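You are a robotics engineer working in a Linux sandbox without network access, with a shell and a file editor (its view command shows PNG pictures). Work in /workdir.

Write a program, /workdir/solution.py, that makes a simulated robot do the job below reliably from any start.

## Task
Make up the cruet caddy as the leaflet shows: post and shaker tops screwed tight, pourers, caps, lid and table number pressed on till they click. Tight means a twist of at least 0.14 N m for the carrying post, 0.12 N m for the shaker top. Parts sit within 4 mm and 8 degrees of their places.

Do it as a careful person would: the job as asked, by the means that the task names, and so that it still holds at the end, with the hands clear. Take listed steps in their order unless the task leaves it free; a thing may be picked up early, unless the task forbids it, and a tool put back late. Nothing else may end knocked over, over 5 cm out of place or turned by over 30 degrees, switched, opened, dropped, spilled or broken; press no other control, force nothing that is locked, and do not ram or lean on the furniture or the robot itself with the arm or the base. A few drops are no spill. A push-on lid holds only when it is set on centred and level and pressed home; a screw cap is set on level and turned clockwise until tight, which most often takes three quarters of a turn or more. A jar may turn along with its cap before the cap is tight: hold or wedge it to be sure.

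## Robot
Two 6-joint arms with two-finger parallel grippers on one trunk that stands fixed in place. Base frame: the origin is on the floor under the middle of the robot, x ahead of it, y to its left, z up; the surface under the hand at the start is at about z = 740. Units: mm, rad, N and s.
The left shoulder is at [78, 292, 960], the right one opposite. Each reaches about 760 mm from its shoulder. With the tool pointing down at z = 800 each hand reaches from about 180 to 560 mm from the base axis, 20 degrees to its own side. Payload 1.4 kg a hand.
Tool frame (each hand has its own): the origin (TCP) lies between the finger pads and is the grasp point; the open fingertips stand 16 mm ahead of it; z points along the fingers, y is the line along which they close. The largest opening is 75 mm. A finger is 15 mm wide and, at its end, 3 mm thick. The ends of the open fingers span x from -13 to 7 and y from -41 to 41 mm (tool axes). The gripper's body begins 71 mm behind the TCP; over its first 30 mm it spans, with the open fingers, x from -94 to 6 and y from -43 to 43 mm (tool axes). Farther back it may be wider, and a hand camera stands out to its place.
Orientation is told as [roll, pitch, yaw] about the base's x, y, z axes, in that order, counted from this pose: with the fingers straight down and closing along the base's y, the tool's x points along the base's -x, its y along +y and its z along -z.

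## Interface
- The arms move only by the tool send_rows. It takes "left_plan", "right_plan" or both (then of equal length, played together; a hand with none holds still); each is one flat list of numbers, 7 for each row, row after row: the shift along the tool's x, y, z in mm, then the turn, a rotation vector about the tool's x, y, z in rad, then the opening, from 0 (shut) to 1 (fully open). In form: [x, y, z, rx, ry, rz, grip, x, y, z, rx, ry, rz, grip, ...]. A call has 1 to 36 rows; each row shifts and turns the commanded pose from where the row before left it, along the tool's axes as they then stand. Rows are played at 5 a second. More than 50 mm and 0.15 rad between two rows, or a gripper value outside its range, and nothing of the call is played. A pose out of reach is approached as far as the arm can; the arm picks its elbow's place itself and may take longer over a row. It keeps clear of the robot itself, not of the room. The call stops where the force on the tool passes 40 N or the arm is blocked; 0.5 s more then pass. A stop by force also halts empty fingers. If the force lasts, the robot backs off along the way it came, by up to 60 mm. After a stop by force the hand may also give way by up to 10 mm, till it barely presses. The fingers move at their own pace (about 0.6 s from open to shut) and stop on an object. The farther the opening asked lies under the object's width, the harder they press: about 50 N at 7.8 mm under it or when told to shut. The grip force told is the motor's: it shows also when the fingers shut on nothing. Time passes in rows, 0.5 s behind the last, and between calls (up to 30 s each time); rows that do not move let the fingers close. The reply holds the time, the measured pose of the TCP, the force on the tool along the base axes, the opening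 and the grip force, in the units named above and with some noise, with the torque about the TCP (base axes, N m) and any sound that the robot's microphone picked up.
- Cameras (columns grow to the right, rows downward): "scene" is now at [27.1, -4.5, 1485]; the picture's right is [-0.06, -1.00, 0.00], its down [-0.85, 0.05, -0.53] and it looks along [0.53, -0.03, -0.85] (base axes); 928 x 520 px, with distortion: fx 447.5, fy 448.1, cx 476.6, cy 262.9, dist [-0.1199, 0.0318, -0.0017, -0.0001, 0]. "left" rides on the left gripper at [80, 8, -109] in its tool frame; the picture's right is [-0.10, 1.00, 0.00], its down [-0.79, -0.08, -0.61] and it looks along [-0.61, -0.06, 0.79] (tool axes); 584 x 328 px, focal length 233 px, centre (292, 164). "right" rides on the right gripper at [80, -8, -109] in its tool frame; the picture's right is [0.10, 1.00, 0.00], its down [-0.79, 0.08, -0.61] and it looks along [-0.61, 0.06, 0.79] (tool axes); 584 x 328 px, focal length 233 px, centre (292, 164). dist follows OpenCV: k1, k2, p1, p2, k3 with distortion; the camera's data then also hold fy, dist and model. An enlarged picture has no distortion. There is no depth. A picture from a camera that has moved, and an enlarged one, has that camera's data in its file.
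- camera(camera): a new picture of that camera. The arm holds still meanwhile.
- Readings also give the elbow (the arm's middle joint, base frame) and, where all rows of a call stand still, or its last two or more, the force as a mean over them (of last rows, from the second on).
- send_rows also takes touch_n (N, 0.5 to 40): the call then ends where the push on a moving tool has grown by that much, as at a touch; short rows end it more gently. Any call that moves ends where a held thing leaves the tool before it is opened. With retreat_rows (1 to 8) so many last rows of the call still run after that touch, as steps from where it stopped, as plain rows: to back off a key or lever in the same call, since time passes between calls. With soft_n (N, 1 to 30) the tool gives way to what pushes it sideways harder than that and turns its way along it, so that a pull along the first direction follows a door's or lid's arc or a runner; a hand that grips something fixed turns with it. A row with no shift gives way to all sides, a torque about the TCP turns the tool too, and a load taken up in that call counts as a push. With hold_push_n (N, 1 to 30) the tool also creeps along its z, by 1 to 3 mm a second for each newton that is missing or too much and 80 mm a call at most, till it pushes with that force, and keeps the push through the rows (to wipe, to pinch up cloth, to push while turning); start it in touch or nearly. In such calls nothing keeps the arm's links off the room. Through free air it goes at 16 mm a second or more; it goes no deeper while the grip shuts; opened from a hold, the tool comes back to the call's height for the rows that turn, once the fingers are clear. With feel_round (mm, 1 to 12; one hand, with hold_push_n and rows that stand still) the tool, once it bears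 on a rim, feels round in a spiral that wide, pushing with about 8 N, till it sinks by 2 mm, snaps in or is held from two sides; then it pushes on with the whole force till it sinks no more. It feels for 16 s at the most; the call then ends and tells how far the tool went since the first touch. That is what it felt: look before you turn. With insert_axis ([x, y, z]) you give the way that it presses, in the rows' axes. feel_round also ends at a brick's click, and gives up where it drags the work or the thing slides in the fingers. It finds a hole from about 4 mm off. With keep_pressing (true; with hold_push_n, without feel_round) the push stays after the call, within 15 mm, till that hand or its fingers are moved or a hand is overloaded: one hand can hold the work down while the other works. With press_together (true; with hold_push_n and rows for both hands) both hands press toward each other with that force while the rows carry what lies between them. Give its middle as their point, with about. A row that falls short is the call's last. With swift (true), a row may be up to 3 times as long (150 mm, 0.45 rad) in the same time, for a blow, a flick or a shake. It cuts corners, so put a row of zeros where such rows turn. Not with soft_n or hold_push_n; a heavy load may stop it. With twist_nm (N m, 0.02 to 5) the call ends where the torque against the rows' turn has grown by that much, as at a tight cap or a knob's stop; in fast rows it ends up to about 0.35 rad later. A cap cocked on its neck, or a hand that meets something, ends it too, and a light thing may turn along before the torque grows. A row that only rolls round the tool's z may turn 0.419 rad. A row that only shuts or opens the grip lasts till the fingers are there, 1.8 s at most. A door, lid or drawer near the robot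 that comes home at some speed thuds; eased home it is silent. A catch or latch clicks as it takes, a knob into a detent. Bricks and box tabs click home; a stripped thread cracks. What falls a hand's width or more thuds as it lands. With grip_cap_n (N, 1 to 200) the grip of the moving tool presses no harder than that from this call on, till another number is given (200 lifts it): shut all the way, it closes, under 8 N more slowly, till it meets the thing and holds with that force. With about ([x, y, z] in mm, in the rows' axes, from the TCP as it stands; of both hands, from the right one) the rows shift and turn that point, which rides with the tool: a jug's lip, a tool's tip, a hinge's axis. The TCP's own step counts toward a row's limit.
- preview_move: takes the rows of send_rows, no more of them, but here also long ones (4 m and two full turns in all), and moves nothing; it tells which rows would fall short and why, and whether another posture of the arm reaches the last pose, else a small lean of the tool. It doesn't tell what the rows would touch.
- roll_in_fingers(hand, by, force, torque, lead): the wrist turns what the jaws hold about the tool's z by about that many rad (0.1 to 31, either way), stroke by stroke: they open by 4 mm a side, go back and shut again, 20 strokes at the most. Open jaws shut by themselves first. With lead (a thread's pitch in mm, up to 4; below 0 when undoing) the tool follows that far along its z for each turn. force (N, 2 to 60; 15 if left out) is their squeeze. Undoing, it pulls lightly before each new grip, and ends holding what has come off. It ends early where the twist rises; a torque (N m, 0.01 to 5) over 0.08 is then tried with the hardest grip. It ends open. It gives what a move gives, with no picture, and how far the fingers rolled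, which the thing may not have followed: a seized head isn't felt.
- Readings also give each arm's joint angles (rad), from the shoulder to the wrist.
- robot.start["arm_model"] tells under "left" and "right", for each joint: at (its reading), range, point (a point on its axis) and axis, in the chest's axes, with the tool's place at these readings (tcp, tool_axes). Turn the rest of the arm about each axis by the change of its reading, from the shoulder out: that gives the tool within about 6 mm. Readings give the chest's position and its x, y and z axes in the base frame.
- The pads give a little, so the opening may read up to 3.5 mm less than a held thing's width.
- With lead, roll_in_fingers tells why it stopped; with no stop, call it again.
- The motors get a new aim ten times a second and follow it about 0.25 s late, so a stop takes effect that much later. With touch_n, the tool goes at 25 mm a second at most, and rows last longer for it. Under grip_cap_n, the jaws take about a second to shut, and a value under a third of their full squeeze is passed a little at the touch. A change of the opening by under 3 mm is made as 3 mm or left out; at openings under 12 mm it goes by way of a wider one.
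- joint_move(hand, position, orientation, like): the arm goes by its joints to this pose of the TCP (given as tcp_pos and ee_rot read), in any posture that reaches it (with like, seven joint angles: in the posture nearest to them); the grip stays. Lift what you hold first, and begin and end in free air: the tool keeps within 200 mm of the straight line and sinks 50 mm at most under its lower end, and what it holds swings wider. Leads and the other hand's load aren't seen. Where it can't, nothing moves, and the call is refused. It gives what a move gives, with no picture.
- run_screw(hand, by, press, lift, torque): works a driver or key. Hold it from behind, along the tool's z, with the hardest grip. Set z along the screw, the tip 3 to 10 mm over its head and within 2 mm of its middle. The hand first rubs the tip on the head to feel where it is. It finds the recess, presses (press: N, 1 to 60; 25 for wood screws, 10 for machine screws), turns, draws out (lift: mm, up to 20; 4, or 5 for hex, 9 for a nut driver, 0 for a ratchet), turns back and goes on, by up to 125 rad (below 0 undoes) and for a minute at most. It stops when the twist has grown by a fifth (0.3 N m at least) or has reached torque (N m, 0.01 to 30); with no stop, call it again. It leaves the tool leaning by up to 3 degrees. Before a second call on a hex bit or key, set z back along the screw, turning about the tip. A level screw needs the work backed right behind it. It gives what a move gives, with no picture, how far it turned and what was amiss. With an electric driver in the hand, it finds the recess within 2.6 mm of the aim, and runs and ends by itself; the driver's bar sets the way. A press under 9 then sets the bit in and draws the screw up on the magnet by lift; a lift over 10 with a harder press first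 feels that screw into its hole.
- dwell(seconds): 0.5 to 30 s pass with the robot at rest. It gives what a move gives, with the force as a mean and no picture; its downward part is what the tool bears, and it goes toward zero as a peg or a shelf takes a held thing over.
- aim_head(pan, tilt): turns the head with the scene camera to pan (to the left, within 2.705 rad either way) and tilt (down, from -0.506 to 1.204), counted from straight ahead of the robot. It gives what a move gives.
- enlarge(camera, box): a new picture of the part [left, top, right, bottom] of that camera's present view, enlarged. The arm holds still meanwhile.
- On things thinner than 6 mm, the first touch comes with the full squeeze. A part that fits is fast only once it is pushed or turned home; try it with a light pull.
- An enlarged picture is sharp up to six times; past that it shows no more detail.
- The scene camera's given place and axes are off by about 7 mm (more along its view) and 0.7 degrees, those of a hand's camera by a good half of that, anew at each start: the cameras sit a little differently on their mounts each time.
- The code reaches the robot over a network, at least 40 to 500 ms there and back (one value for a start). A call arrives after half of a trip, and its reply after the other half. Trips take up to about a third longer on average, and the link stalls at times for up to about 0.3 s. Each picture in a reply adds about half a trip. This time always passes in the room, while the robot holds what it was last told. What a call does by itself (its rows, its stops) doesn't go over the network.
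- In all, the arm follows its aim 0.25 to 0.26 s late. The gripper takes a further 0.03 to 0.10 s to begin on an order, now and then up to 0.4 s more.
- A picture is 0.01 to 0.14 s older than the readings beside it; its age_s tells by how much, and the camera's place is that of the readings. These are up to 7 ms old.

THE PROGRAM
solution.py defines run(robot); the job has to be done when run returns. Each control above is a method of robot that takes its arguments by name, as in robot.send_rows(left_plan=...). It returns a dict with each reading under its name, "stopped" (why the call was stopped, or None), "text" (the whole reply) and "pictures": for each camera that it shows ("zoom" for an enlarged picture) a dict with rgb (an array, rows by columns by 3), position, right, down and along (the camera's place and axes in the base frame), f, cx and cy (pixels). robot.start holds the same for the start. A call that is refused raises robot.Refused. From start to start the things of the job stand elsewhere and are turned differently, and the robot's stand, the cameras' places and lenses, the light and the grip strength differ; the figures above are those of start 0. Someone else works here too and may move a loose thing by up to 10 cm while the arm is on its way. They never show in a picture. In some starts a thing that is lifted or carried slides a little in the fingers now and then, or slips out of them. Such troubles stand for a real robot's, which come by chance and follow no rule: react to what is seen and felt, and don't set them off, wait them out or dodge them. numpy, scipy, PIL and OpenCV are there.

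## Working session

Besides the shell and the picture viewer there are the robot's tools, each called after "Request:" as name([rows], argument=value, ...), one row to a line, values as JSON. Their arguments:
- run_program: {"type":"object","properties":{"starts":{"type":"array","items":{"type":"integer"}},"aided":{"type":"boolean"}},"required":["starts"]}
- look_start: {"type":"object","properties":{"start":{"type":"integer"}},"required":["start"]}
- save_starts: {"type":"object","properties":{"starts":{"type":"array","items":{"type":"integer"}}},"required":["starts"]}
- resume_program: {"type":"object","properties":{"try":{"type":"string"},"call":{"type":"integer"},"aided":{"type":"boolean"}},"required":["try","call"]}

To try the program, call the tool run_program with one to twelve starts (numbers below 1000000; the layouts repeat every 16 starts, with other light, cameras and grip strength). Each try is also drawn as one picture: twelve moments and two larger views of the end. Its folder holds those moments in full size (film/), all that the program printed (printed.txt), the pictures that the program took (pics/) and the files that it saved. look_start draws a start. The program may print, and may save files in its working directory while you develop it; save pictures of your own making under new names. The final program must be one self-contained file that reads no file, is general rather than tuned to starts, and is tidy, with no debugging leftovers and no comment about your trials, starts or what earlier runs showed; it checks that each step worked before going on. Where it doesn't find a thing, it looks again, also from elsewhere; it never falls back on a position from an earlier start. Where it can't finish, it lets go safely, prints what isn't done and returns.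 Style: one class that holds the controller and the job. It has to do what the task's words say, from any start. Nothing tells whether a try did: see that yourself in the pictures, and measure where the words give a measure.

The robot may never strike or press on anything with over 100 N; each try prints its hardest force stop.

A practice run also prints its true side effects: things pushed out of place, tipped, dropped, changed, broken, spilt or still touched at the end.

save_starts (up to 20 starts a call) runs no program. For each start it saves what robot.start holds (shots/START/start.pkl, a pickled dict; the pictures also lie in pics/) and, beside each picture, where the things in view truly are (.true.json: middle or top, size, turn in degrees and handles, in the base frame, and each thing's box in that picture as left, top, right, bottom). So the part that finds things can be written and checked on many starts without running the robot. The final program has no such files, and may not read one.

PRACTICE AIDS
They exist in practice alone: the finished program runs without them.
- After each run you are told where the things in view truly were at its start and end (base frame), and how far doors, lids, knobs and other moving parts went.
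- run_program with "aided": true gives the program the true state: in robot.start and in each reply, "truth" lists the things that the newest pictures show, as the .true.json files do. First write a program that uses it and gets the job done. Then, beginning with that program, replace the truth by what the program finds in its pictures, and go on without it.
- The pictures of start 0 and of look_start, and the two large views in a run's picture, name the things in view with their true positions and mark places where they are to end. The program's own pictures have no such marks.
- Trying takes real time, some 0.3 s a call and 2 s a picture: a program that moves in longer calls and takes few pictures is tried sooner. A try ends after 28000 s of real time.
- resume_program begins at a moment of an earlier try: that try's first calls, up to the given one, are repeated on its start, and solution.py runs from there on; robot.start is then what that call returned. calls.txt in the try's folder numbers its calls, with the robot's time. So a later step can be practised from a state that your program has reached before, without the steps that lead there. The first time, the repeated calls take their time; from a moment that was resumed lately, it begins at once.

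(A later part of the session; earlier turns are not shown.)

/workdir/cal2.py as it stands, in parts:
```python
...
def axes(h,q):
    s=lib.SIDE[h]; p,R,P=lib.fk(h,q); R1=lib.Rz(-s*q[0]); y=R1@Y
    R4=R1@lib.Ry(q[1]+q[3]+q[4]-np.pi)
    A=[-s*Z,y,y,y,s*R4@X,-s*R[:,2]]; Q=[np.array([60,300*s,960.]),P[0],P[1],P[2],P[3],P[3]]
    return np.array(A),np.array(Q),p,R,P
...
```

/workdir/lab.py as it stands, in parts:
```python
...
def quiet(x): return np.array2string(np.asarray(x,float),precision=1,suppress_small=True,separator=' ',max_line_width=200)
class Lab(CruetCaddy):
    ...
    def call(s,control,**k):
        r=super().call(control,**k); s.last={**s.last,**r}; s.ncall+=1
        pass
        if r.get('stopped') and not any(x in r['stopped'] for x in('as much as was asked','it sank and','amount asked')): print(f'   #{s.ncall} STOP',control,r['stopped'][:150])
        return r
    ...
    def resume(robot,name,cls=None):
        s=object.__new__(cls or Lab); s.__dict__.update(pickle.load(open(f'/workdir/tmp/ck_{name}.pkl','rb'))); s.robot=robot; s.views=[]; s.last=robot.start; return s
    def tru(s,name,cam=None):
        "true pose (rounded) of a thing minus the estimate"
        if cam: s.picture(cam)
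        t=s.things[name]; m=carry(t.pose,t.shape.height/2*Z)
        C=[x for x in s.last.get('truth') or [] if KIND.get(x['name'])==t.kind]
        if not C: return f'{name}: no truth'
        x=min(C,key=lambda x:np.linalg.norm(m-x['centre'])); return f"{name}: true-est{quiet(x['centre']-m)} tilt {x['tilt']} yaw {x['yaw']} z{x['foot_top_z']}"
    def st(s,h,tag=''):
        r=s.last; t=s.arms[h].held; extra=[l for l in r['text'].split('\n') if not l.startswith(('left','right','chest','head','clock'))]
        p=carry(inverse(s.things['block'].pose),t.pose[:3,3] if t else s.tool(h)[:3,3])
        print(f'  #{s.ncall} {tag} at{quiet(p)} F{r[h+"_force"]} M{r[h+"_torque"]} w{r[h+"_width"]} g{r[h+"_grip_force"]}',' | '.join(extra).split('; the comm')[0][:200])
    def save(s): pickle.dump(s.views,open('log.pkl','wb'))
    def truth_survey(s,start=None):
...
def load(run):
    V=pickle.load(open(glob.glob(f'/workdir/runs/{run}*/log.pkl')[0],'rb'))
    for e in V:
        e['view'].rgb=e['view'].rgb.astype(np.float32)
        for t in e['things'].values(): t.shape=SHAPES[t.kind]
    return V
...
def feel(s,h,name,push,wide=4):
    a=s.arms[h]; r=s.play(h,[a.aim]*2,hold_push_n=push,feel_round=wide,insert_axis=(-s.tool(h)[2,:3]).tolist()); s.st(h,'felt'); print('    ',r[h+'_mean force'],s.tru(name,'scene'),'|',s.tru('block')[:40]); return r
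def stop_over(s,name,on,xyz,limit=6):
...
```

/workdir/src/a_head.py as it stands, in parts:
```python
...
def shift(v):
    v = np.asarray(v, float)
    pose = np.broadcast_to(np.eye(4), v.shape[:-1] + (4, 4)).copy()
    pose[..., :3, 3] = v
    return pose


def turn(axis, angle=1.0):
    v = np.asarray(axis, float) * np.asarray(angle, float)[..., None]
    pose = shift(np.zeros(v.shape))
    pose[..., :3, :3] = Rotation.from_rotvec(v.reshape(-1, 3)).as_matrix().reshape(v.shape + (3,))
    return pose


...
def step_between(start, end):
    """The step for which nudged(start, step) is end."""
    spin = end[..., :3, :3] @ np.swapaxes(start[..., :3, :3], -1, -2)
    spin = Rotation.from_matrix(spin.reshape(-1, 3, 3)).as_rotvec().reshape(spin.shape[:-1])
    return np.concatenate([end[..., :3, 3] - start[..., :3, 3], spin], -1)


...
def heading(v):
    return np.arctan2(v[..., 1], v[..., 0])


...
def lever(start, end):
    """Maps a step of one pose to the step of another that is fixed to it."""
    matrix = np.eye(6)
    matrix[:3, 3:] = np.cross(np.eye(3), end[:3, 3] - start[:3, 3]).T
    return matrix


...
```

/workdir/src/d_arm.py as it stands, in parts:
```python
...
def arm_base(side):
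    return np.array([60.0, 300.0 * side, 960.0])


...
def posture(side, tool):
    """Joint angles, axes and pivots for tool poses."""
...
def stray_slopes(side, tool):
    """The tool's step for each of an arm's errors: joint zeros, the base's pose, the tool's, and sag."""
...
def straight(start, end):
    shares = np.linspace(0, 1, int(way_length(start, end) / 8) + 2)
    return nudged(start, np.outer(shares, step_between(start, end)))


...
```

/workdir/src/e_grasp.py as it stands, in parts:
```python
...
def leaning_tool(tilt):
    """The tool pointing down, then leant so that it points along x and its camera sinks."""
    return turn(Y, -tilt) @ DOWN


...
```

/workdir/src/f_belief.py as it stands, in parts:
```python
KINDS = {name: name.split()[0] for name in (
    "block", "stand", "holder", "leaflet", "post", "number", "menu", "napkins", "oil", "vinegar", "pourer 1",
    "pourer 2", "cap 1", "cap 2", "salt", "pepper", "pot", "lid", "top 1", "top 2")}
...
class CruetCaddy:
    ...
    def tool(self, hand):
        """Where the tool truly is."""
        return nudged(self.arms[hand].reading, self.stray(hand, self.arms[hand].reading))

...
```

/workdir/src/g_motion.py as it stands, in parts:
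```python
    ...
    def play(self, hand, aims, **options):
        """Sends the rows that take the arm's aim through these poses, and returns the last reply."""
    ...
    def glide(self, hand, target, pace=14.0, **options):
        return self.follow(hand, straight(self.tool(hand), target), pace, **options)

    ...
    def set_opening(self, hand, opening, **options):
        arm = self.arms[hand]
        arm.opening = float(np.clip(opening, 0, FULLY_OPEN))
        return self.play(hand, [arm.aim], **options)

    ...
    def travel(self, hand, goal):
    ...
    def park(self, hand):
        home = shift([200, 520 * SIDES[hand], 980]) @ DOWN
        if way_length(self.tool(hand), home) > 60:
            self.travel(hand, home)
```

View /workdir/tmp/a.png

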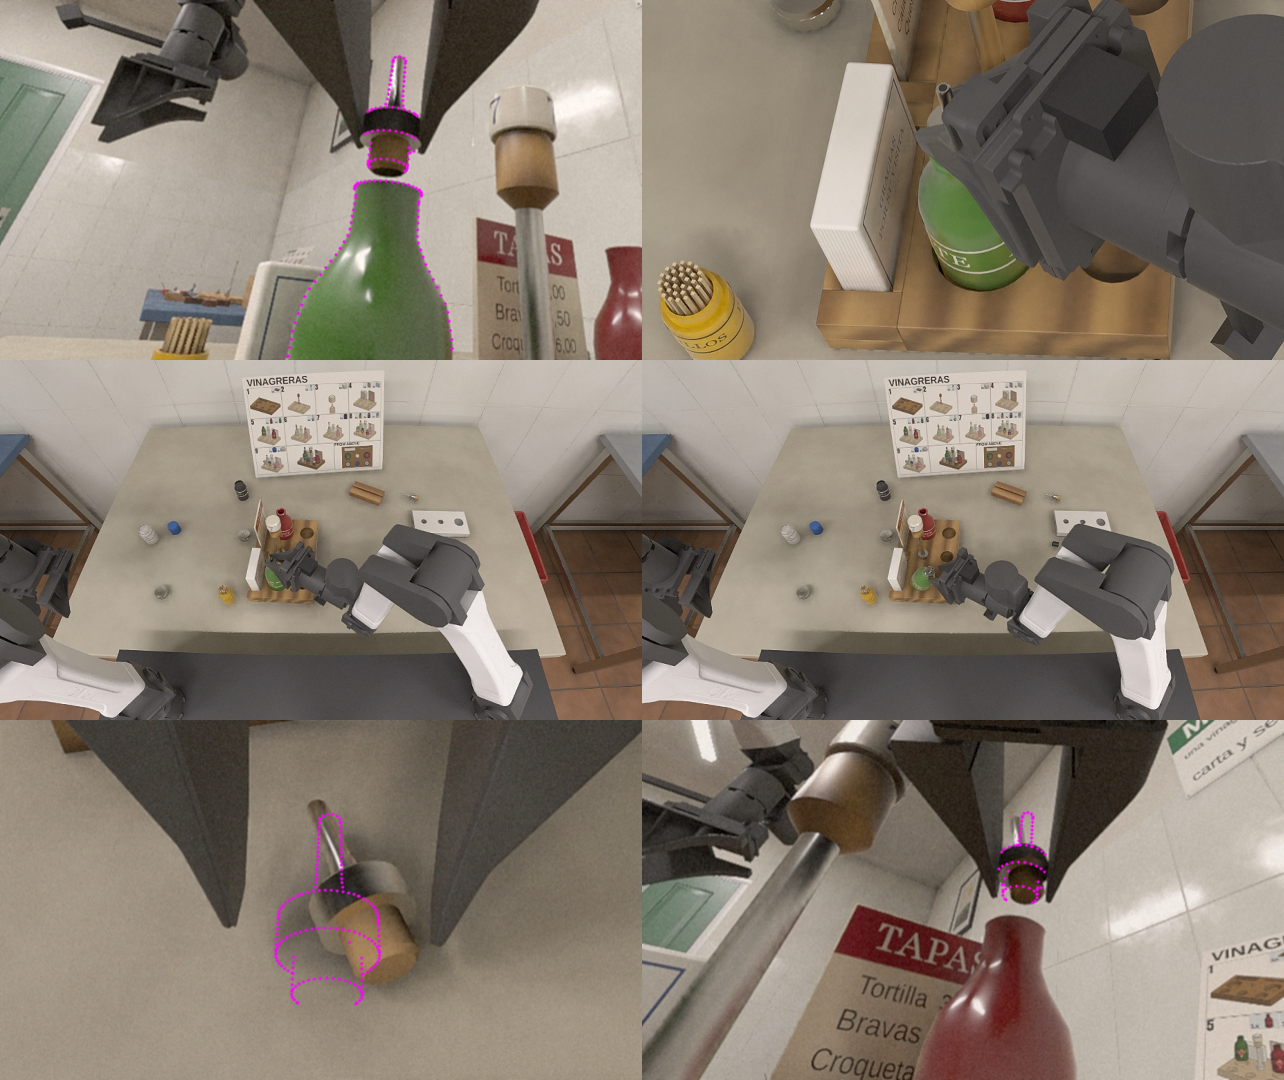

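```bash
cd /workdir && cat >> lab.py <<'EOF'
def resync(s,h,T=None):
    a=s.arms[h]; T=a.reading if T is None else T
    r=s.call('joint_move',hand=h,position=T[:3,3].tolist(),orientation=Rotation.from_matrix((T@DOWN)[:3,:3]).as_euler('xyz').tolist()); a.aim=T; return r
EOF
cat > solution.py <<'EOF'
import sys; sys.path.insert(0,'/workdir')
from lab import *
def run(robot):
    s=Lab.resume(robot,'pourer 1'); s.verbose=False; h='right'; a=s.arms[h]; t=a.held; n='pourer 1'
    def rep(tag): s.st(h,tag); print('     ',s.last['clock'],s.last.get(h+'_mean force'),s.tru(n,'scene'),'|',s.tru('oil')[:45])
    try:
        for k in range(4): s.play(h,[shift(-3*Z)@a.aim]); rep('down')
        R0=a.reading; ax=(-s.tool(h)[2,:3]).tolist()
        for f in (8,14,20,26):
            r=s.play(h,[a.aim]*8,hold_push_n=f,insert_axis=ax); rep(f'push {f}')
            if 'heard' in r: break
        resync(s,h); rep('resync'); resync(s,h); rep('resync')
        s.set_opening(h,45); rep('open'); s.glide(h,s.tool(h)@shift(-30*Z)); rep('back')
    finally: s.save(); print(s.ncall,s.last['clock'])
EOF
```

```text
(no output)
```

Request:
resume_program(try="025_start0", call=333, aided=true)

```text
start 0: the program ran to its end; ended at 605 s after 24 calls; force stops 0; side effects: none; picture: runs/026_start0/film.png
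truly, at the start (base frame, mm): cruet caddy block middle [440.0, 117.0, 761.0], turned -3.0 degrees; ceramic oil cruet middle [513.0, 350.0, 796.0], turned -136.0 degrees; ceramic vinegar cruet middle [651.0, 146.0, 796.0], turned 83.0 degrees; salt shaker middle [507.0, 520.0, 771.0], turned -100.0 degrees; pepper shaker middle [668.0, 269.0, 771.0], turned -124.0 degrees; toothpick pot middle [326.0, 256.0, 774.0], turned 72.0 degrees; napkin pack middle [679.0, 76.0, 782.0], turned -168.0 degrees; tapas menu middle [675.0, -120.0, 806.0], turned -117.0 degrees; carrying post middle [557.0, -383.0, 818.0], turned -91.0 degrees; table number middle [333.0, -435.0, 752.0], turned 167.0 degrees; steel pourer middle [480.0, -51.0, 751.0], turned -61.0 degrees; pourer cap middle [489.0, -239.0, 747.0], turned 79.0 degrees; steel pourer middle [662.0, -255.0, 751.0], turned 69.0 degrees; pourer cap middle [344.0, -281.0, 747.0], turned 25.0 degrees; shaker top middle [517.0, 242.0, 749.0], turned -98.0 degrees; shaker top middle [339.0, 440.0, 749.0], turned 41.0 degrees
truly, at the end (base frame, mm): cruet caddy block middle [437.0, 117.0, 761.0], turned -2.0 degrees; ceramic oil cruet middle [363.0, 127.0, 808.0], turned -163.0 degrees; ceramic vinegar cruet middle [514.0, 121.0, 808.0], turned 67.0 degrees; salt shaker middle [507.0, 520.0, 771.0], turned -100.0 degrees; pepper shaker middle [668.0, 269.0, 771.0], turned -124.0 degrees; toothpick pot middle [326.0, 256.0, 774.0], turned 72.0 degrees; napkin pack middle [380.0, 180.0, 794.0], turned 176.0 degrees; tapas menu middle [498.0, 176.0, 814.0], turned 178.0 degrees; carrying post middle [438.0, 125.0, 844.0], turned -32.0 degrees; table number middle [438.0, 125.0, 919.0], turned -102.0 degrees; steel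 pourer middle [362.0, 127.0, 879.0], turned -117.0 degrees; steel pourer middle [662.0, -255.0, 751.0], turned 69.0 degrees; pourer cap middle [344.0, -281.0, 747.0], turned 25.0 degrees; shaker top middle [517.0, 242.0, 749.0], turned -98.0 degrees; shaker top middle [339.0, 440.0, 749.0], turned 41.0 degrees; toothpick pot lid middle [539.0, 455.0, 755.0], turned 6.0 degrees
: true-est[-0.5 -0.3  1.5] tilt 0 yaw -122.0 z[864.0, 915.0] | oil: true-est[ 1.  -0.2  0. ] tilt 0 yaw -162
  #338 down at[-74.    6.5 121.6] F[0.3, -0.6, 3.1] M[-0.07, 0.0, 0.02] w21.4 g49.8 
      589.6 [1.02, 1.44, -0.3] pourer 1: true-est[-0.6 -0.5  1.2] tilt 1 yaw -122.0 z[862.0, 914.0] | oil: true-est[ 1.  -0.2  0. ] tilt 0 yaw -162
  #340 down at[-72.9   6.9 120.5] F[-1.5, -1.4, 3.8] M[-0.07, 0.01, -0.01] w21.4 g50.4 
      590.6 [1.02, 1.44, -0.3] pourer 1: true-est[-0.6  0.2  1.3] tilt 1 yaw -122.0 z[862.0, 913.0] | oil: true-est[ 1.  -0.2  0. ] tilt 0 yaw -162
  #342 push 8 at[-69.6  10.2 111.5] F[-2.9, -2.3, 7.2] M[-0.18, 0.06, -0.06] w21.4 g49.9 
      592.9 [-1.81, -1.6, 5.33] pourer 1: true-est[-2.1  0.2  2.4] tilt 4 yaw -122.0 z[853.0, 906.0] | oil: true-est[2.  0.8 1. ] tilt 2 yaw -162.0 
  #344 push 14 at[-66.1  14.9 110.2] F[-6.0, -4.3, 12.5] M[-0.16, 0.12, -0.01] w21.4 g50.3 
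      595.2 [-4.36, -3.94, 10.21] pourer 1: true-est[-1.3  2.6  4.9] tilt 2 yaw -123.0 z[854.0, 906.0] | oil: true-est[3.  3.8 1. ] tilt 4 yaw -163.0 
  #346 push 20 at[-63.6  18.2 105. ] F[-1.3, -1.0, 21.0] M[-0.94, 0.85, -0.07] w21.4 g50.1 
      597.5 [-4.19, -4.07, 18.42] pourer 1: true-est[ 0.8  4.4 10.4] tilt 1 yaw -123.0 z[854.0, 906.0] | oil: true-est[4.  4.8 2. ] tilt 7 yaw -164.0 
  #348 push 26 at[-63.8  17.8 100. ] F[-4.1, -3.2, 26.0] M[-1.72, 1.35, 0.01] w21.4 g50.2 
      599.9 [-4.0, -3.83, 26.45] pourer 1: true-est[ 0.9  4.7 15.3] tilt 1 yaw -123.0 z[854.0, 906.0] | oil: true-est[4.  4.8 2. ] tilt 7 yaw -164.0 
  #350 resync at[-62.8  21.4 112.1] F[-1.3, -0.9, 11.5] M[-1.07, 0.94, -0.07] w21.4 g50.1 
      601.1 [-4.0, -3.83, 26.45] pourer 1: true-est[0.1 1.9 3.4] tilt 2 yaw -123.0 z[854.0, 906.0] | oil: true-est[4.  4.8 2. ] tilt 7 yaw -164.0 
  #352 resync at[-63.1  22.2 113.4] F[-2.9, -1.3, 6.0] M[-0.54, 0.47, -0.06] w21.4 g50.0 
      602.1 [-4.0, -3.83, 26.45] pourer 1: true-est[0.4 1.2 2.1] tilt 2 yaw -123.0 z[855.0, 906.0] | oil: true-est[4.  4.8 2. ] tilt 7 yaw -163.0 
  #354 open at[-62.9  22.  113.2] F[-0.1, 0.4, 8.0] M[-0.73, 0.49, -0.09] w45.6 g0.0 
      603.2 [-0.94, -0.68, 7.29] pourer 1: true-est[-9.8 -8.7  1.3] tilt 0 yaw -117.0 z[853.0, 904.0] | oil: true-est[ 0.  -0.2  0. ] tilt 0 yaw -163
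  #356 back at[-76.5  -4.1  97.8] F[2.6, 3.1, -2.3] M[-0.4, 0.33, -0.05] w45.6 g0.0 
      605.1 [-0.94, -0.68, 7.29] pourer 1: true-est[ 3.5 15.6 16.3] tilt 0 yaw -117.0 z[853.0, 904.0] | oil: true-est[ 0.  -0.2  0. ] tilt 0 yaw -163
357 605.1
```

```bash
cd /workdir
cat > solution.py <<'EOF'
import sys; sys.path.insert(0,'/workdir')
from lab import *
def run(robot):
    s=Lab(robot); s.verbose=False; s.truth_survey(); D=[]
    for h,P,tilt in [('right',(400,-150),0),('right',(400,-150),45),('right',(560,-170),25),('right',(300,-130),-10),('right',(600,-60),50),('left',(420,330),10)]:
        a=s.arms[h]; s.park(OTHER[h]); a.opening=0; P=np.array([*P,740.]); T=shift(P)@turn(Z,heading(P-arm_base(a.side)))@leaning_tool(tilt*DEG)@shift(-16*Z)
        try: s.travel(h,shift(50*Z)@T)
        except Setback as e: print(e); continue
        s.glide(h,shift(20*Z)@T); s.glide(h,shift(-30*Z)@T,4,touch_n=8); L=[]
        for d in [(0,0,0),(0,0,-3),(0,0,-5),(0,0,-5),(0,0,-5),(5,0,0),(-10,0,0),(5,5,0),(0,-10,0),(0,5,5),(0,0,5),(0,0,5)]:
            r=s.play(h,[shift(d)@a.aim]+[shift(d)@a.aim]*2); L.append((a.aim,a.reading,r[h+'_mean force'],r[h+'_torque'],r[h+'_joint angles'],r['stopped']))
        D.append((a.side,L)); s.glide(h,shift(60*Z)@T)
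    pickle.dump(D,open('/workdir/tmp/stiff.pkl','wb'))
EOF
./py mock.py 0 2>&1 | tail -3
```

```text
    r=s.play(h,[shift(d)@a.aim]+[shift(d)@a.aim]*2); L.append((a.aim,a.reading,r[h+'_mean force'],r[h+'_torque'],r[h+'_joint angles'],r['stopped']))
                                                                                                                 ~^^^^^^^^^^^^^^^^^^^
KeyError: 'right_joint angles'
```

Request:
run_program(starts=[0], aided=true)

```text
start 0: the program crashed; ended at 42 s after 26 calls; force stops 1, the hardest at 57 N; side effects: none; picture: runs/027_start0/film.png
truly, at the start (base frame, mm): cruet caddy block middle [440.0, 117.0, 761.0], turned -3.0 degrees; ceramic oil cruet middle [513.0, 350.0, 796.0], turned -136.0 degrees; ceramic vinegar cruet middle [651.0, 146.0, 796.0], turned 83.0 degrees; salt shaker middle [507.0, 520.0, 771.0], turned -100.0 degrees; pepper shaker middle [668.0, 269.0, 771.0], turned -124.0 degrees; toothpick pot middle [326.0, 256.0, 774.0], turned 72.0 degrees; napkin pack middle [679.0, 76.0, 782.0], turned -168.0 degrees; tapas menu middle [675.0, -120.0, 806.0], turned -117.0 degrees; carrying post middle [557.0, -383.0, 818.0], turned -91.0 degrees; table number middle [333.0, -435.0, 752.0], turned 167.0 degrees; steel pourer middle [480.0, -51.0, 751.0], turned -61.0 degrees; pourer cap middle [489.0, -239.0, 747.0], turned 79.0 degrees; steel pourer middle [662.0, -255.0, 751.0], turned 69.0 degrees; pourer cap middle [344.0, -281.0, 747.0], turned 25.0 degrees; shaker top middle [517.0, 242.0, 749.0], turned -98.0 degrees; shaker top middle [339.0, 440.0, 749.0], turned 41.0 degrees
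truly, at the end (base frame, mm): cruet caddy block middle [440.0, 117.0, 761.0], turned -3.0 degrees; ceramic oil cruet middle [513.0, 350.0, 796.0], turned -136.0 degrees; ceramic vinegar cruet middle [651.0, 146.0, 796.0], turned 83.0 degrees; salt shaker middle [507.0, 520.0, 771.0], turned -100.0 degrees; pepper shaker middle [668.0, 269.0, 771.0], turned -124.0 degrees; toothpick pot middle [326.0, 256.0, 774.0], turned 72.0 degrees; napkin pack middle [679.0, 76.0, 782.0], turned -168.0 degrees; tapas menu middle [675.0, -120.0, 806.0], turned -117.0 degrees; carrying post middle [557.0, -383.0, 818.0], turned -91.0 degrees; table number middle [333.0, -435.0, 752.0], turned 167.0 degrees; steel pourer middle [480.0, -51.0, 751.0], turned -61.0 degrees; pourer cap middle [489.0, -239.0, 747.0], turned 79.0 degrees; steel pourer middle [662.0, -255.0, 751.0], turned 69.0 degrees; pourer cap middle [344.0, -281.0, 747.0], turned 25.0 degrees; shaker top middle [517.0, 242.0, 749.0], turned -98.0 degrees; shaker top middle [339.0, 440.0, 749.0], turned 41.0 degrees
   #26 STOP send_rows stopped in row 2 (right hand): the force on the tool passed its limit at 57 N (the readings are from after the stop); the commanded pose is now the me
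Traceback (most recent call last):
  File "solution.py", line 11, in run
    r=s.play(h,[shift(d)@a.aim]+[shift(d)@a.aim]*2); L.append((a.aim,a.reading,r[h+'_mean force'],r[h+'_torque'],r[h+'_joint angles'],r['stopped']))
                                                                               ~^^^^^^^^^^^^^^^^^
KeyError: 'right_mean force'
```

```bash
cd /workdir && sed -i "s/\[(0,0,0),(0,0,-3),(0,0,-5),(0,0,-5),(0,0,-5),(5,0,0),(-10,0,0),(5,5,0),(0,-10,0),(0,5,5),(0,0,5),(0,0,5)\]/[(0,0,0)]+[(0,0,-2-tilt\/25)]*3+[(4,0,0),(-8,0,0),(4,4,0),(0,-8,0),(0,4,0)]+[(0,0,2+tilt\/25)]*3/; s/r\[h+'_mean force'\],r\[h+'_torque'\],r\[h+'_joint angles'\]/r[h+'_force'],r[h+'_torque'],r.get(h+'_joint angles')/" solution.py && ./py mock.py 0 2>&1 | tail -3
```

```text
mock ok 100 153.29999999999976 0.6060142517089844
```

Request:
run_program(starts=[0], aided=true)

```text
start 0: the program ran to its end; ended at 153 s after 101 calls; force stops 3, the hardest at 60 N; side effects: none; picture: runs/028_start0/film.png
truly, at the start (base frame, mm): cruet caddy block middle [440.0, 117.0, 761.0], turned -3.0 degrees; ceramic oil cruet middle [513.0, 350.0, 796.0], turned -136.0 degrees; ceramic vinegar cruet middle [651.0, 146.0, 796.0], turned 83.0 degrees; salt shaker middle [507.0, 520.0, 771.0], turned -100.0 degrees; pepper shaker middle [668.0, 269.0, 771.0], turned -124.0 degrees; toothpick pot middle [326.0, 256.0, 774.0], turned 72.0 degrees; napkin pack middle [679.0, 76.0, 782.0], turned -168.0 degrees; tapas menu middle [675.0, -120.0, 806.0], turned -117.0 degrees; carrying post middle [557.0, -383.0, 818.0], turned -91.0 degrees; table number middle [333.0, -435.0, 752.0], turned 167.0 degrees; steel pourer middle [480.0, -51.0, 751.0], turned -61.0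 degrees; pourer cap middle [489.0, -239.0, 747.0], turned 79.0 degrees; steel pourer middle [662.0, -255.0, 751.0], turned 69.0 degrees; pourer cap middle [344.0, -281.0, 747.0], turned 25.0 degrees; shaker top middle [517.0, 242.0, 749.0], turned -98.0 degrees; shaker top middle [339.0, 440.0, 749.0], turned 41.0 degrees
truly, at the end (base frame, mm): cruet caddy block middle [440.0, 117.0, 761.0], turned -3.0 degrees; ceramic oil cruet middle [516.0, 350.0, 796.0], turned -136.0 degrees; ceramic vinegar cruet middle [651.0, 146.0, 796.0], turned 83.0 degrees; salt shaker middle [507.0, 520.0, 771.0], turned -100.0 degrees; pepper shaker middle [668.0, 269.0, 771.0], turned -124.0 degrees; toothpick pot middle [326.0, 256.0, 774.0], turned 72.0 degrees; napkin pack middle [679.0, 76.0, 782.0], turned -168.0 degrees; tapas menu middle [675.0, -120.0, 806.0], turned -117.0 degrees; carrying post middle [557.0, -383.0, 818.0], turned -91.0 degrees; table number middle [333.0, -435.0, 752.0], turned 167.0 degrees; steel pourer middle [444.0, -2.0, 752.0], turned -152.0 degrees; pourer cap middle [489.0, -239.0, 747.0], turned 79.0 degrees; steel pourer middle [662.0, -255.0, 751.0], turned 69.0 degrees; pourer cap middle [344.0, -281.0, 747.0], turned 25.0 degrees; shaker top middle [517.0, 242.0, 749.0], turned -98.0 degrees; shaker top middle [339.0, 440.0, 749.0], turned 41.0 degrees
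   #26 STOP send_rows stopped in row 2 (right hand): the force on the tool passed its limit at 60 N (the readings are from after the stop); the commanded pose is now the me
   #28 STOP send_rows stopped in row 3 (right hand): the force on the tool passed its limit at 45 N (the readings are from after the stop); the commanded pose is now the me
   #76 STOP send_rows stopped in row 2 (right hand): the force on the tool passed its limit at 40 N (the readings are from after the stop); the commanded pose is now the me
```

```bash
cd /workdir && cat > tmp/stiff.py <<'EOF'
from lab import *
D=pickle.load(open('tmp/stiff.pkl','rb'))
for side,L in D[:2]+D[3:4]:
    print('---')
    for aim,rd,F,M,q,st in L[:7]:
        J=stray_slopes(side,rd)[:,:6]; tau=J.T@np.r_[F,np.array(M)*1000]/1000; dq=np.linalg.solve(J,step_between(rd,aim))
        print(quiet(rd[:3,3]-L[0][1][:3,3]),quiet(aim[:3,3]-rd[:3,3]),F,'tau',quiet(tau),'dq',quiet(dq*1000),bool(st))
EOF
./py tmp/stiff.py
```

```text
---
[0. 0. 0.] [0. 0. 0.] [0.9, 0.8, 0.1] tau [ 0.1 -0.3 -0.5 -0.3  0.1  0. ] dq [ 0. -0. -0.  0.  0. -0.] False
[-0.2  0.  -0.4] [ 0.2  0.  -1.6] [-2.2, -0.7, 4.4] tau [ 0.1 -1.2  0.1  0.7  0.1 -0. ] dq [-0.2  3.3  1.2 -5.5  0.  -0.2] False
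[-0.4 -0.1 -0.8] [ 0.4  0.1 -3.2] [-0.2, 0.1, 7.5] tau [ 0.1 -2.6 -1.2  0.3  0.1  0. ] dq [-0.2  7.6  0.7 -9.3  0.  -0.2] False
[-0.5 -0.8 -0.9] [ 0.5  0.8 -5.1] [1.0, 1.2, 11.3] tau [ 0.3 -4.3 -2.4  0.1  0.1 -0. ] dq [  1.9  11.3   2.3 -16.7  -1.   -0.1] False
[ 0.2 -0.9 -1. ] [ 3.8  0.9 -5. ] [-2.8, -0.7, 12.5] tau [ 0.2 -3.9 -1.   1.2  0.1 -0. ] dq [  0.2  11.2  -0.7 -24.5  -4.   -2.7] False
[-1.5  0.5 -1.2] [-2.5 -0.5 -4.8] [3.6, 0.6, 12.5] tau [-0.3 -5.1 -3.4 -0.3 -0.1 -0.1] dq [ 2.8 10.8  4.8 -6.6 -4.   4.7] False
[-1.3  1.3 -0.9] [ 1.3  2.7 -5.1] [-1.0, -2.2, 12.4] tau [-0.6 -4.1 -1.4  0.9 -0.2 -0.1] dq [  3.2  12.6  -1.2 -18.4   3.1   5.2] False
---
[0. 0. 0.] [-0.5  0.4  0.1] [-2.1, -0.3, 3.2] tau [ 0.2 -0.6  0.3 -0.   0.1  0. ] dq [ 2.6 -1.8 -0.3  4.1 -2.5  0.4] False
[ 0.1  0.6 -1.3] [-0.6 -0.2 -2.4] [-16.2, -6.7, 24.1] tau [ 0.2 -4.6  2.7 -0.1  0.1  0. ] dq [ 1.4  7.2 -5.4  7.1 -3.1  1. ] False
[ 0.8  2.7 -0.3] [0. 0. 0.] [-2.3, -0.1, 0.4] tau [0.3 0.2 0.8 0.3 0.2 0. ] dq [ 0. -0. -0.  0.  0. -0.] True
[ 1.1  2.1 -1.7] [-0.3  0.6 -2.4] [-16.7, -7.2, 22.9] tau [ 0.1 -4.   3.3  0.1  0.1  0. ] dq [ 3.   8.2 -7.1  6.8 -2.7  0.7] False
[ 0.6  3.4 -0.7] [0. 0. 0.] [-7.5, -3.1, 9.4] tau [ 0.1 -1.5  1.7  0.2  0.1  0. ] dq [ 0. -0. -0.  0.  0. -0.] True
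[-5.   2.8 -0.4] [-2.4  0.6 -0.3] [2.1, 0.1, -2.7] tau [-0.2  0.5 -0.3  0.1 -0.1 -0.1] dq [ 2.9 -4.4  2.8  8.3  0.6  8.9] False
[-4.6  3.7 -1.1] [1.2 3.7 0.4] [-21.0, -11.1, 21.1] tau [-0.4 -2.3  5.9  1.3 -0.1 -0.1] dq [  2.4   1.1 -10.6   9.3   9.1  11.2] False
---
[0. 0. 0.] [-0.4  0.5  0.1] [4.2, 3.0, 1.9] tau [ 0.  -1.6 -2.3 -1.1  0.  -0. ] dq [ 2.1 -0.4  0.2  0.2  0.   0.1] False
[-0.1  0.2 -0.2] [-0.3  0.3 -1.3] [-0.3, 0.5, 3.6] tau [ 0.2 -1.1 -0.5  0.2  0.1 -0. ] dq [ 1.5  3.1  1.  -4.1 -0.1 -0.5] False
[ 0.1  0.6 -0.4] [-0.5 -0.1 -2.7] [-2.0, -1.0, 6.7] tau [ 0.1 -1.6  0.1  0.9  0.1  0. ] dq [ 1.   5.6  3.7 -9.3 -0.2 -1. ] False
[-0.1  0.9 -0.7] [-0.3 -0.4 -4. ] [2.7, 2.8, 11.0] tau [ 0.2 -4.  -2.8 -0.1  0.1  0.1] dq [ -1.5   7.1   6.7 -15.9   1.9  -0.5] False
[ 1.2  0.2 -0.5] [ 2.4  0.3 -4.2] [-2.2, 0.2, 7.5] tau [ 0.4 -1.9 -0.3  0.9  0.2  0.1] dq [ -2.7   8.9   1.  -18.9  -0.8  -4.6] False
[-1.2  1.2 -0.9] [-3.2 -0.7 -3.8] [4.6, 1.7, 11.5] tau [-0.4 -4.3 -3.3 -0.4 -0.1 -0. ] dq [-0.1  9.   7.  -7.   6.2  6.8] False
[-0.7  1.8 -0.4] [ 0.3  2.7 -4.3] [-0.7, -2.5, 9.8] tau [-0.5 -2.5 -0.4  1.1 -0.2 -0.1] dq [ -0.3  11.7  -2.1 -14.6  10.5   8.5] False
```

```bash
cd /workdir && cat > tmp/stiff.py <<'EOF'
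from lab import *
D=pickle.load(open('tmp/stiff.pkl','rb')); TA=[];DQ=[];A=[];b=[]
for side,L in D:
    ta=[];dq=[];AA=[];bb=[]
    for aim,rd,F,M,q,st in L:
        if st: continue
        J=stray_slopes(side,rd)[:,:6]; tau=J.T@np.r_[F,np.array(M)*1000]/1000; ta.append(tau); dq.append(np.linalg.solve(J,step_between(rd,aim)))
        tip=rd@shift(16*Z); Jt=stray_slopes(side,rd)[:,:6]; Jt=lever(rd,tip)@Jt
        if F[2]>5: AA.append(Jt[2]*tau); bb.append(tip[2,3])
    TA.append(ta-np.mean(ta,0)); DQ.append(dq-np.mean(dq,0)); print(quiet([-np.polyfit(np.array(dq)[:,j],np.array(ta)[:,j],1)[0] for j in range(6)]))
    if len(AA)>2: A.append(AA-np.mean(AA,0)); b.append(bb-np.mean(bb))
TA=np.vstack(TA);DQ=np.vstack(DQ); kp=-(TA*DQ).sum(0)/(DQ*DQ).sum(0); print('kp',kp,'res',(TA+kp*DQ).std(0))
A=np.vstack(A)[:,1:4];b=np.concatenate(b); x=np.linalg.lstsq(A,-b,rcond=None)[0]; print('flex k',1/x,(A@x+b).std(),b.std())
EOF
./py tmp/stiff.py
```

```text
[ 98.8 364.  262.   13.4   1.6   6.9]
[104.8 300.1 385.6 -25.4  14.7  11.3]
[152.  361.6 164.2  48.9   2.8  13.5]
[ 68.1 243.4 314.2  28.6  26.   11.4]
[ 74.7 203.8 235.1  32.    5.2  10.4]
[ 95.4 337.6 221.7  45.1  19.7   8.2]
kp [ 88.46 277.51 279.28  36.6   11.75  10.11] res [0.27 1.04 1.05 0.57 0.1  0.03]
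flex k [ 1337.06 -1813.57 -2455.64] 0.17149435778090094 0.4013076460728583
```

```bash
cd /workdir
cat > solution.py <<'EOF'
import sys; sys.path.insert(0,'/workdir')
from lab import *
def run(robot):
    s=Lab.resume(robot,'pourer 1'); s.verbose=False; h='right'; a=s.arms[h]; t=a.held; n='pourer 1'
    def rep(tag):
        s.st(h,tag); r=s.last; J=stray_slopes(-1,a.reading)[:,:6]; tau=J.T@np.r_[r[h+'_force'],np.array(r[h+'_torque'])*1000]/1000
        print('     tau',tau.round(2),'dq',quiet(np.linalg.solve(J,step_between(a.reading,a.aim))*1000),'moved',quiet(np.linalg.solve(J,step_between(R0,a.reading))*1000),'\n     ',s.tru(n,'scene'),'|',s.tru('oil')[:45])
    try:
        R0=a.reading; print(posture(-1,R0).angles)
        R0=shift(-16*Z)@a.reading; A0=shift(-16*Z)@a.aim; s.play(h,straight(a.aim,A0)[1:]); rep('down')
        J=stray_slopes(-1,R0)[:,:6]; C=1/np.array([88,250,250,28,11,10.]); tip=lever(R0,R0@t.in_hand)@J; q=np.zeros(6)
        for f in (4,8,13,18,24,12,0):
            dq=C*(tip[:3].T@(-f*Z))/1000; aims=[]
            for u in np.linspace(0,1,4)[1:]: aims.append(bent(-1,A0,q+(dq-q)*u))
            q=dq; r=s.play(h,aims); rep(f'push {f}')
        s.set_opening(h,45); rep('open'); s.glide(h,s.tool(h)@shift(-30*Z))
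    finally: s.save(); print(s.ncall,s.last['clock'])
def bent(side,tool,dq):
    arm=posture(side,tool)
    for j in range(5,-1,-1): tool=shift(arm.pivots[j])@turn(arm.axes[j],dq[j])@shift(-arm.pivots[j])@tool
    return tool
EOF
```

```text
(no output)
```

Request:
resume_program(try="025_start0", call=333, aided=true)

```text
start 0: the program ran to its end; ended at 601 s after 19 calls; force stops 0; side effects: none; picture: runs/029_start0/film.png
truly, at the start (base frame, mm): cruet caddy block middle [440.0, 117.0, 761.0], turned -3.0 degrees; ceramic oil cruet middle [513.0, 350.0, 796.0], turned -136.0 degrees; ceramic vinegar cruet middle [651.0, 146.0, 796.0], turned 83.0 degrees; salt shaker middle [507.0, 520.0, 771.0], turned -100.0 degrees; pepper shaker middle [668.0, 269.0, 771.0], turned -124.0 degrees; toothpick pot middle [326.0, 256.0, 774.0], turned 72.0 degrees; napkin pack middle [679.0, 76.0, 782.0], turned -168.0 degrees; tapas menu middle [675.0, -120.0, 806.0], turned -117.0 degrees; carrying post middle [557.0, -383.0, 818.0], turned -91.0 degrees; table number middle [333.0, -435.0, 752.0], turned 167.0 degrees; steel pourer middle [480.0, -51.0, 751.0], turned -61.0 degrees; pourer cap middle [489.0, -239.0, 747.0], turned 79.0 degrees; steel pourer middle [662.0, -255.0, 751.0], turned 69.0 degrees; pourer cap middle [344.0, -281.0, 747.0], turned 25.0 degrees; shaker top middle [517.0, 242.0, 749.0], turned -98.0 degrees; shaker top middle [339.0, 440.0, 749.0], turned 41.0 degrees
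truly, at the end (base frame, mm): cruet caddy block middle [437.0, 117.0, 761.0], turned -2.0 degrees; ceramic oil cruet middle [362.0, 126.0, 808.0], turned -161.0 degrees; ceramic vinegar cruet middle [514.0, 121.0, 808.0], turned 67.0 degrees; salt shaker middle [507.0, 520.0, 771.0], turned -100.0 degrees; pepper shaker middle [668.0, 269.0, 771.0], turned -124.0 degrees; toothpick pot middle [326.0, 256.0, 774.0], turned 72.0 degrees; napkin pack middle [380.0, 180.0, 794.0], turned 176.0 degrees; tapas menu middle [498.0, 176.0, 814.0], turned 178.0 degrees; carrying post middle [438.0, 125.0, 844.0], turned -32.0 degrees; table number middle [438.0, 125.0, 919.0], turned -102.0 degrees; steel pourer middle [362.0, 126.0, 878.0], turned -122.0 degrees; pourer cap middle [489.0, -239.0, 747.0], turned 79.0 degrees; steel pourer middle [662.0, -255.0, 751.0], turned 69.0 degrees; shaker top middle [517.0, 242.0, 749.0], turned -98.0 degrees; shaker top middle [339.0, 440.0, 749.0], turned 41.0 degrees; toothpick pot lid middle [539.0, 455.0, 755.0], turned 6.0 degrees
: true-est[-1.   0.3  2.2] tilt 1 yaw -122.0 z[853.0, 905.0] | oil: true-est[ 0.  -0.2  0. ] tilt 1 yaw -162
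  #338 push 8 at[-73.8   5.7 110.6] F[0.1, 0.9, 6.2] M[-0.06, 0.0, 0.0] w21.4 g49.6 
     tau [ 0.24 -3.15 -2.35 -1.41  0.08 -0.03] dq [ 3.7  1.3 12.8 90.2 -1.1  6.7] moved [ -4.6  13.1   6.8 -30.2   5.4   3.5] 
      pourer 1: true-est[-0.7  0.4  3.1] tilt 1 yaw -122.0 z[853.0, 905.0] | oil: true-est[ 0.  -0.2  0. ] tilt 1 yaw -162
  #340 push 13 at[-73.6   5.  109.3] F[1.0, 1.4, 4.4] M[0.02, -0.07, -0.03] w21.4 g50.6 
     tau [-0.   -2.45 -2.12 -1.21 -0.03 -0.05] dq [  4.3  -4.6  23.5 150.8  -0.3   7.7] moved [ -5.1  21.9  12.  -51.6   3.3   4.3] 
      pourer 1: true-est[-0.8  1.3  4.4] tilt 2 yaw -122.0 z[853.0, 905.0] | oil: true-est[ 0.  -0.2  0. ] tilt 0 yaw -162
  #342 push 18 at[-75.6   5.9 106.4] F[1.0, 0.2, 9.0] M[0.07, -0.15, 0.05] w21.4 g49.9 
     tau [-0.3  -4.75 -3.48 -2.24 -0.07 -0.15] dq [  0.2 -11.7  41.4 195.    0.6   6.3] moved [ -0.9  30.   12.  -56.6   1.4   8.2] 
      pourer 1: true-est[1.  0.4 7.3] tilt 3 yaw -122.0 z[852.0, 905.0] | oil: true-est[ 0.  -0.2  0. ] tilt 0 yaw -162
  #344 push 24 at[-75.    2.6 102.5] F[0.5, 0.3, 13.3] M[-0.13, -0.06, -0.03] w21.4 g49.6 heard: snap
     tau [-0.14 -6.64 -4.62 -2.95 -0.07 -0.16] dq [  4.9 -16.9  59.3 242.9  -1.4   8.5] moved [ -5.7  33.9  17.8 -57.    1.8   7.5] 
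      pourer 1: true-est[ 0.3  3.5 10.2] tilt 2 yaw -123.0 z[852.0, 904.0] | oil: true-est[ 0.  -1.2  0. ] tilt 0 yaw -161
  #346 push 12 at[-74.5   5.  109.4] F[2.9, 2.6, 2.4] M[0.23, -0.24, 0.04] w21.4 g49.7 
     tau [-0.35 -1.94 -2.38 -1.24 -0.11 -0.13] dq [  2.9  -3.4  18.1 142.8   1.3   4.8] moved [ -3.8  20.5  14.  -51.5   2.3   7.1] 
      pourer 1: true-est[-0.   0.3  3.4] tilt 1 yaw -122.0 z[852.0, 904.0] | oil: true-est[ 0.  -1.2  0. ] tilt 1 yaw -161
  #348 push 0 at[-74.2   7.  112.3] F[1.1, 1.5, -3.5] M[0.2, -0.04, 0.04] w21.4 g50.1 
     tau [0.05 1.39 0.45 0.42 0.05 0.07] dq [ 1.2 -7.2 -1.4 21.7  4.4 -3. ] moved [ -2.1   9.8   4.2 -26.    1.8  10.2] 
      pourer 1: true-est[-0.5  0.2  0.5] tilt 1 yaw -122.0 z[852.0, 904.0] | oil: true-est[-1.  -1.2  0. ] tilt 1 yaw -161
  #350 open at[-74.3   7.  112.1] F[0.9, 1.3, -2.1] M[0.03, 0.0, 0.01] w44.5 g0.0 
     tau [0.04 0.87 0.21 0.29 0.01 0.02] dq [ 2.5 -6.6 -0.3 17.5  0.1 -3. ] moved [ -3.5   9.1   3.1 -21.8   6.1  10.2] 
      pourer 1: true-est[-1.5  0.2  0.7] tilt 0 yaw -122.0 z[852.0, 903.0] | oil: true-est[-1.  -1.2  0. ] tilt 0 yaw -161
352 600.8
```

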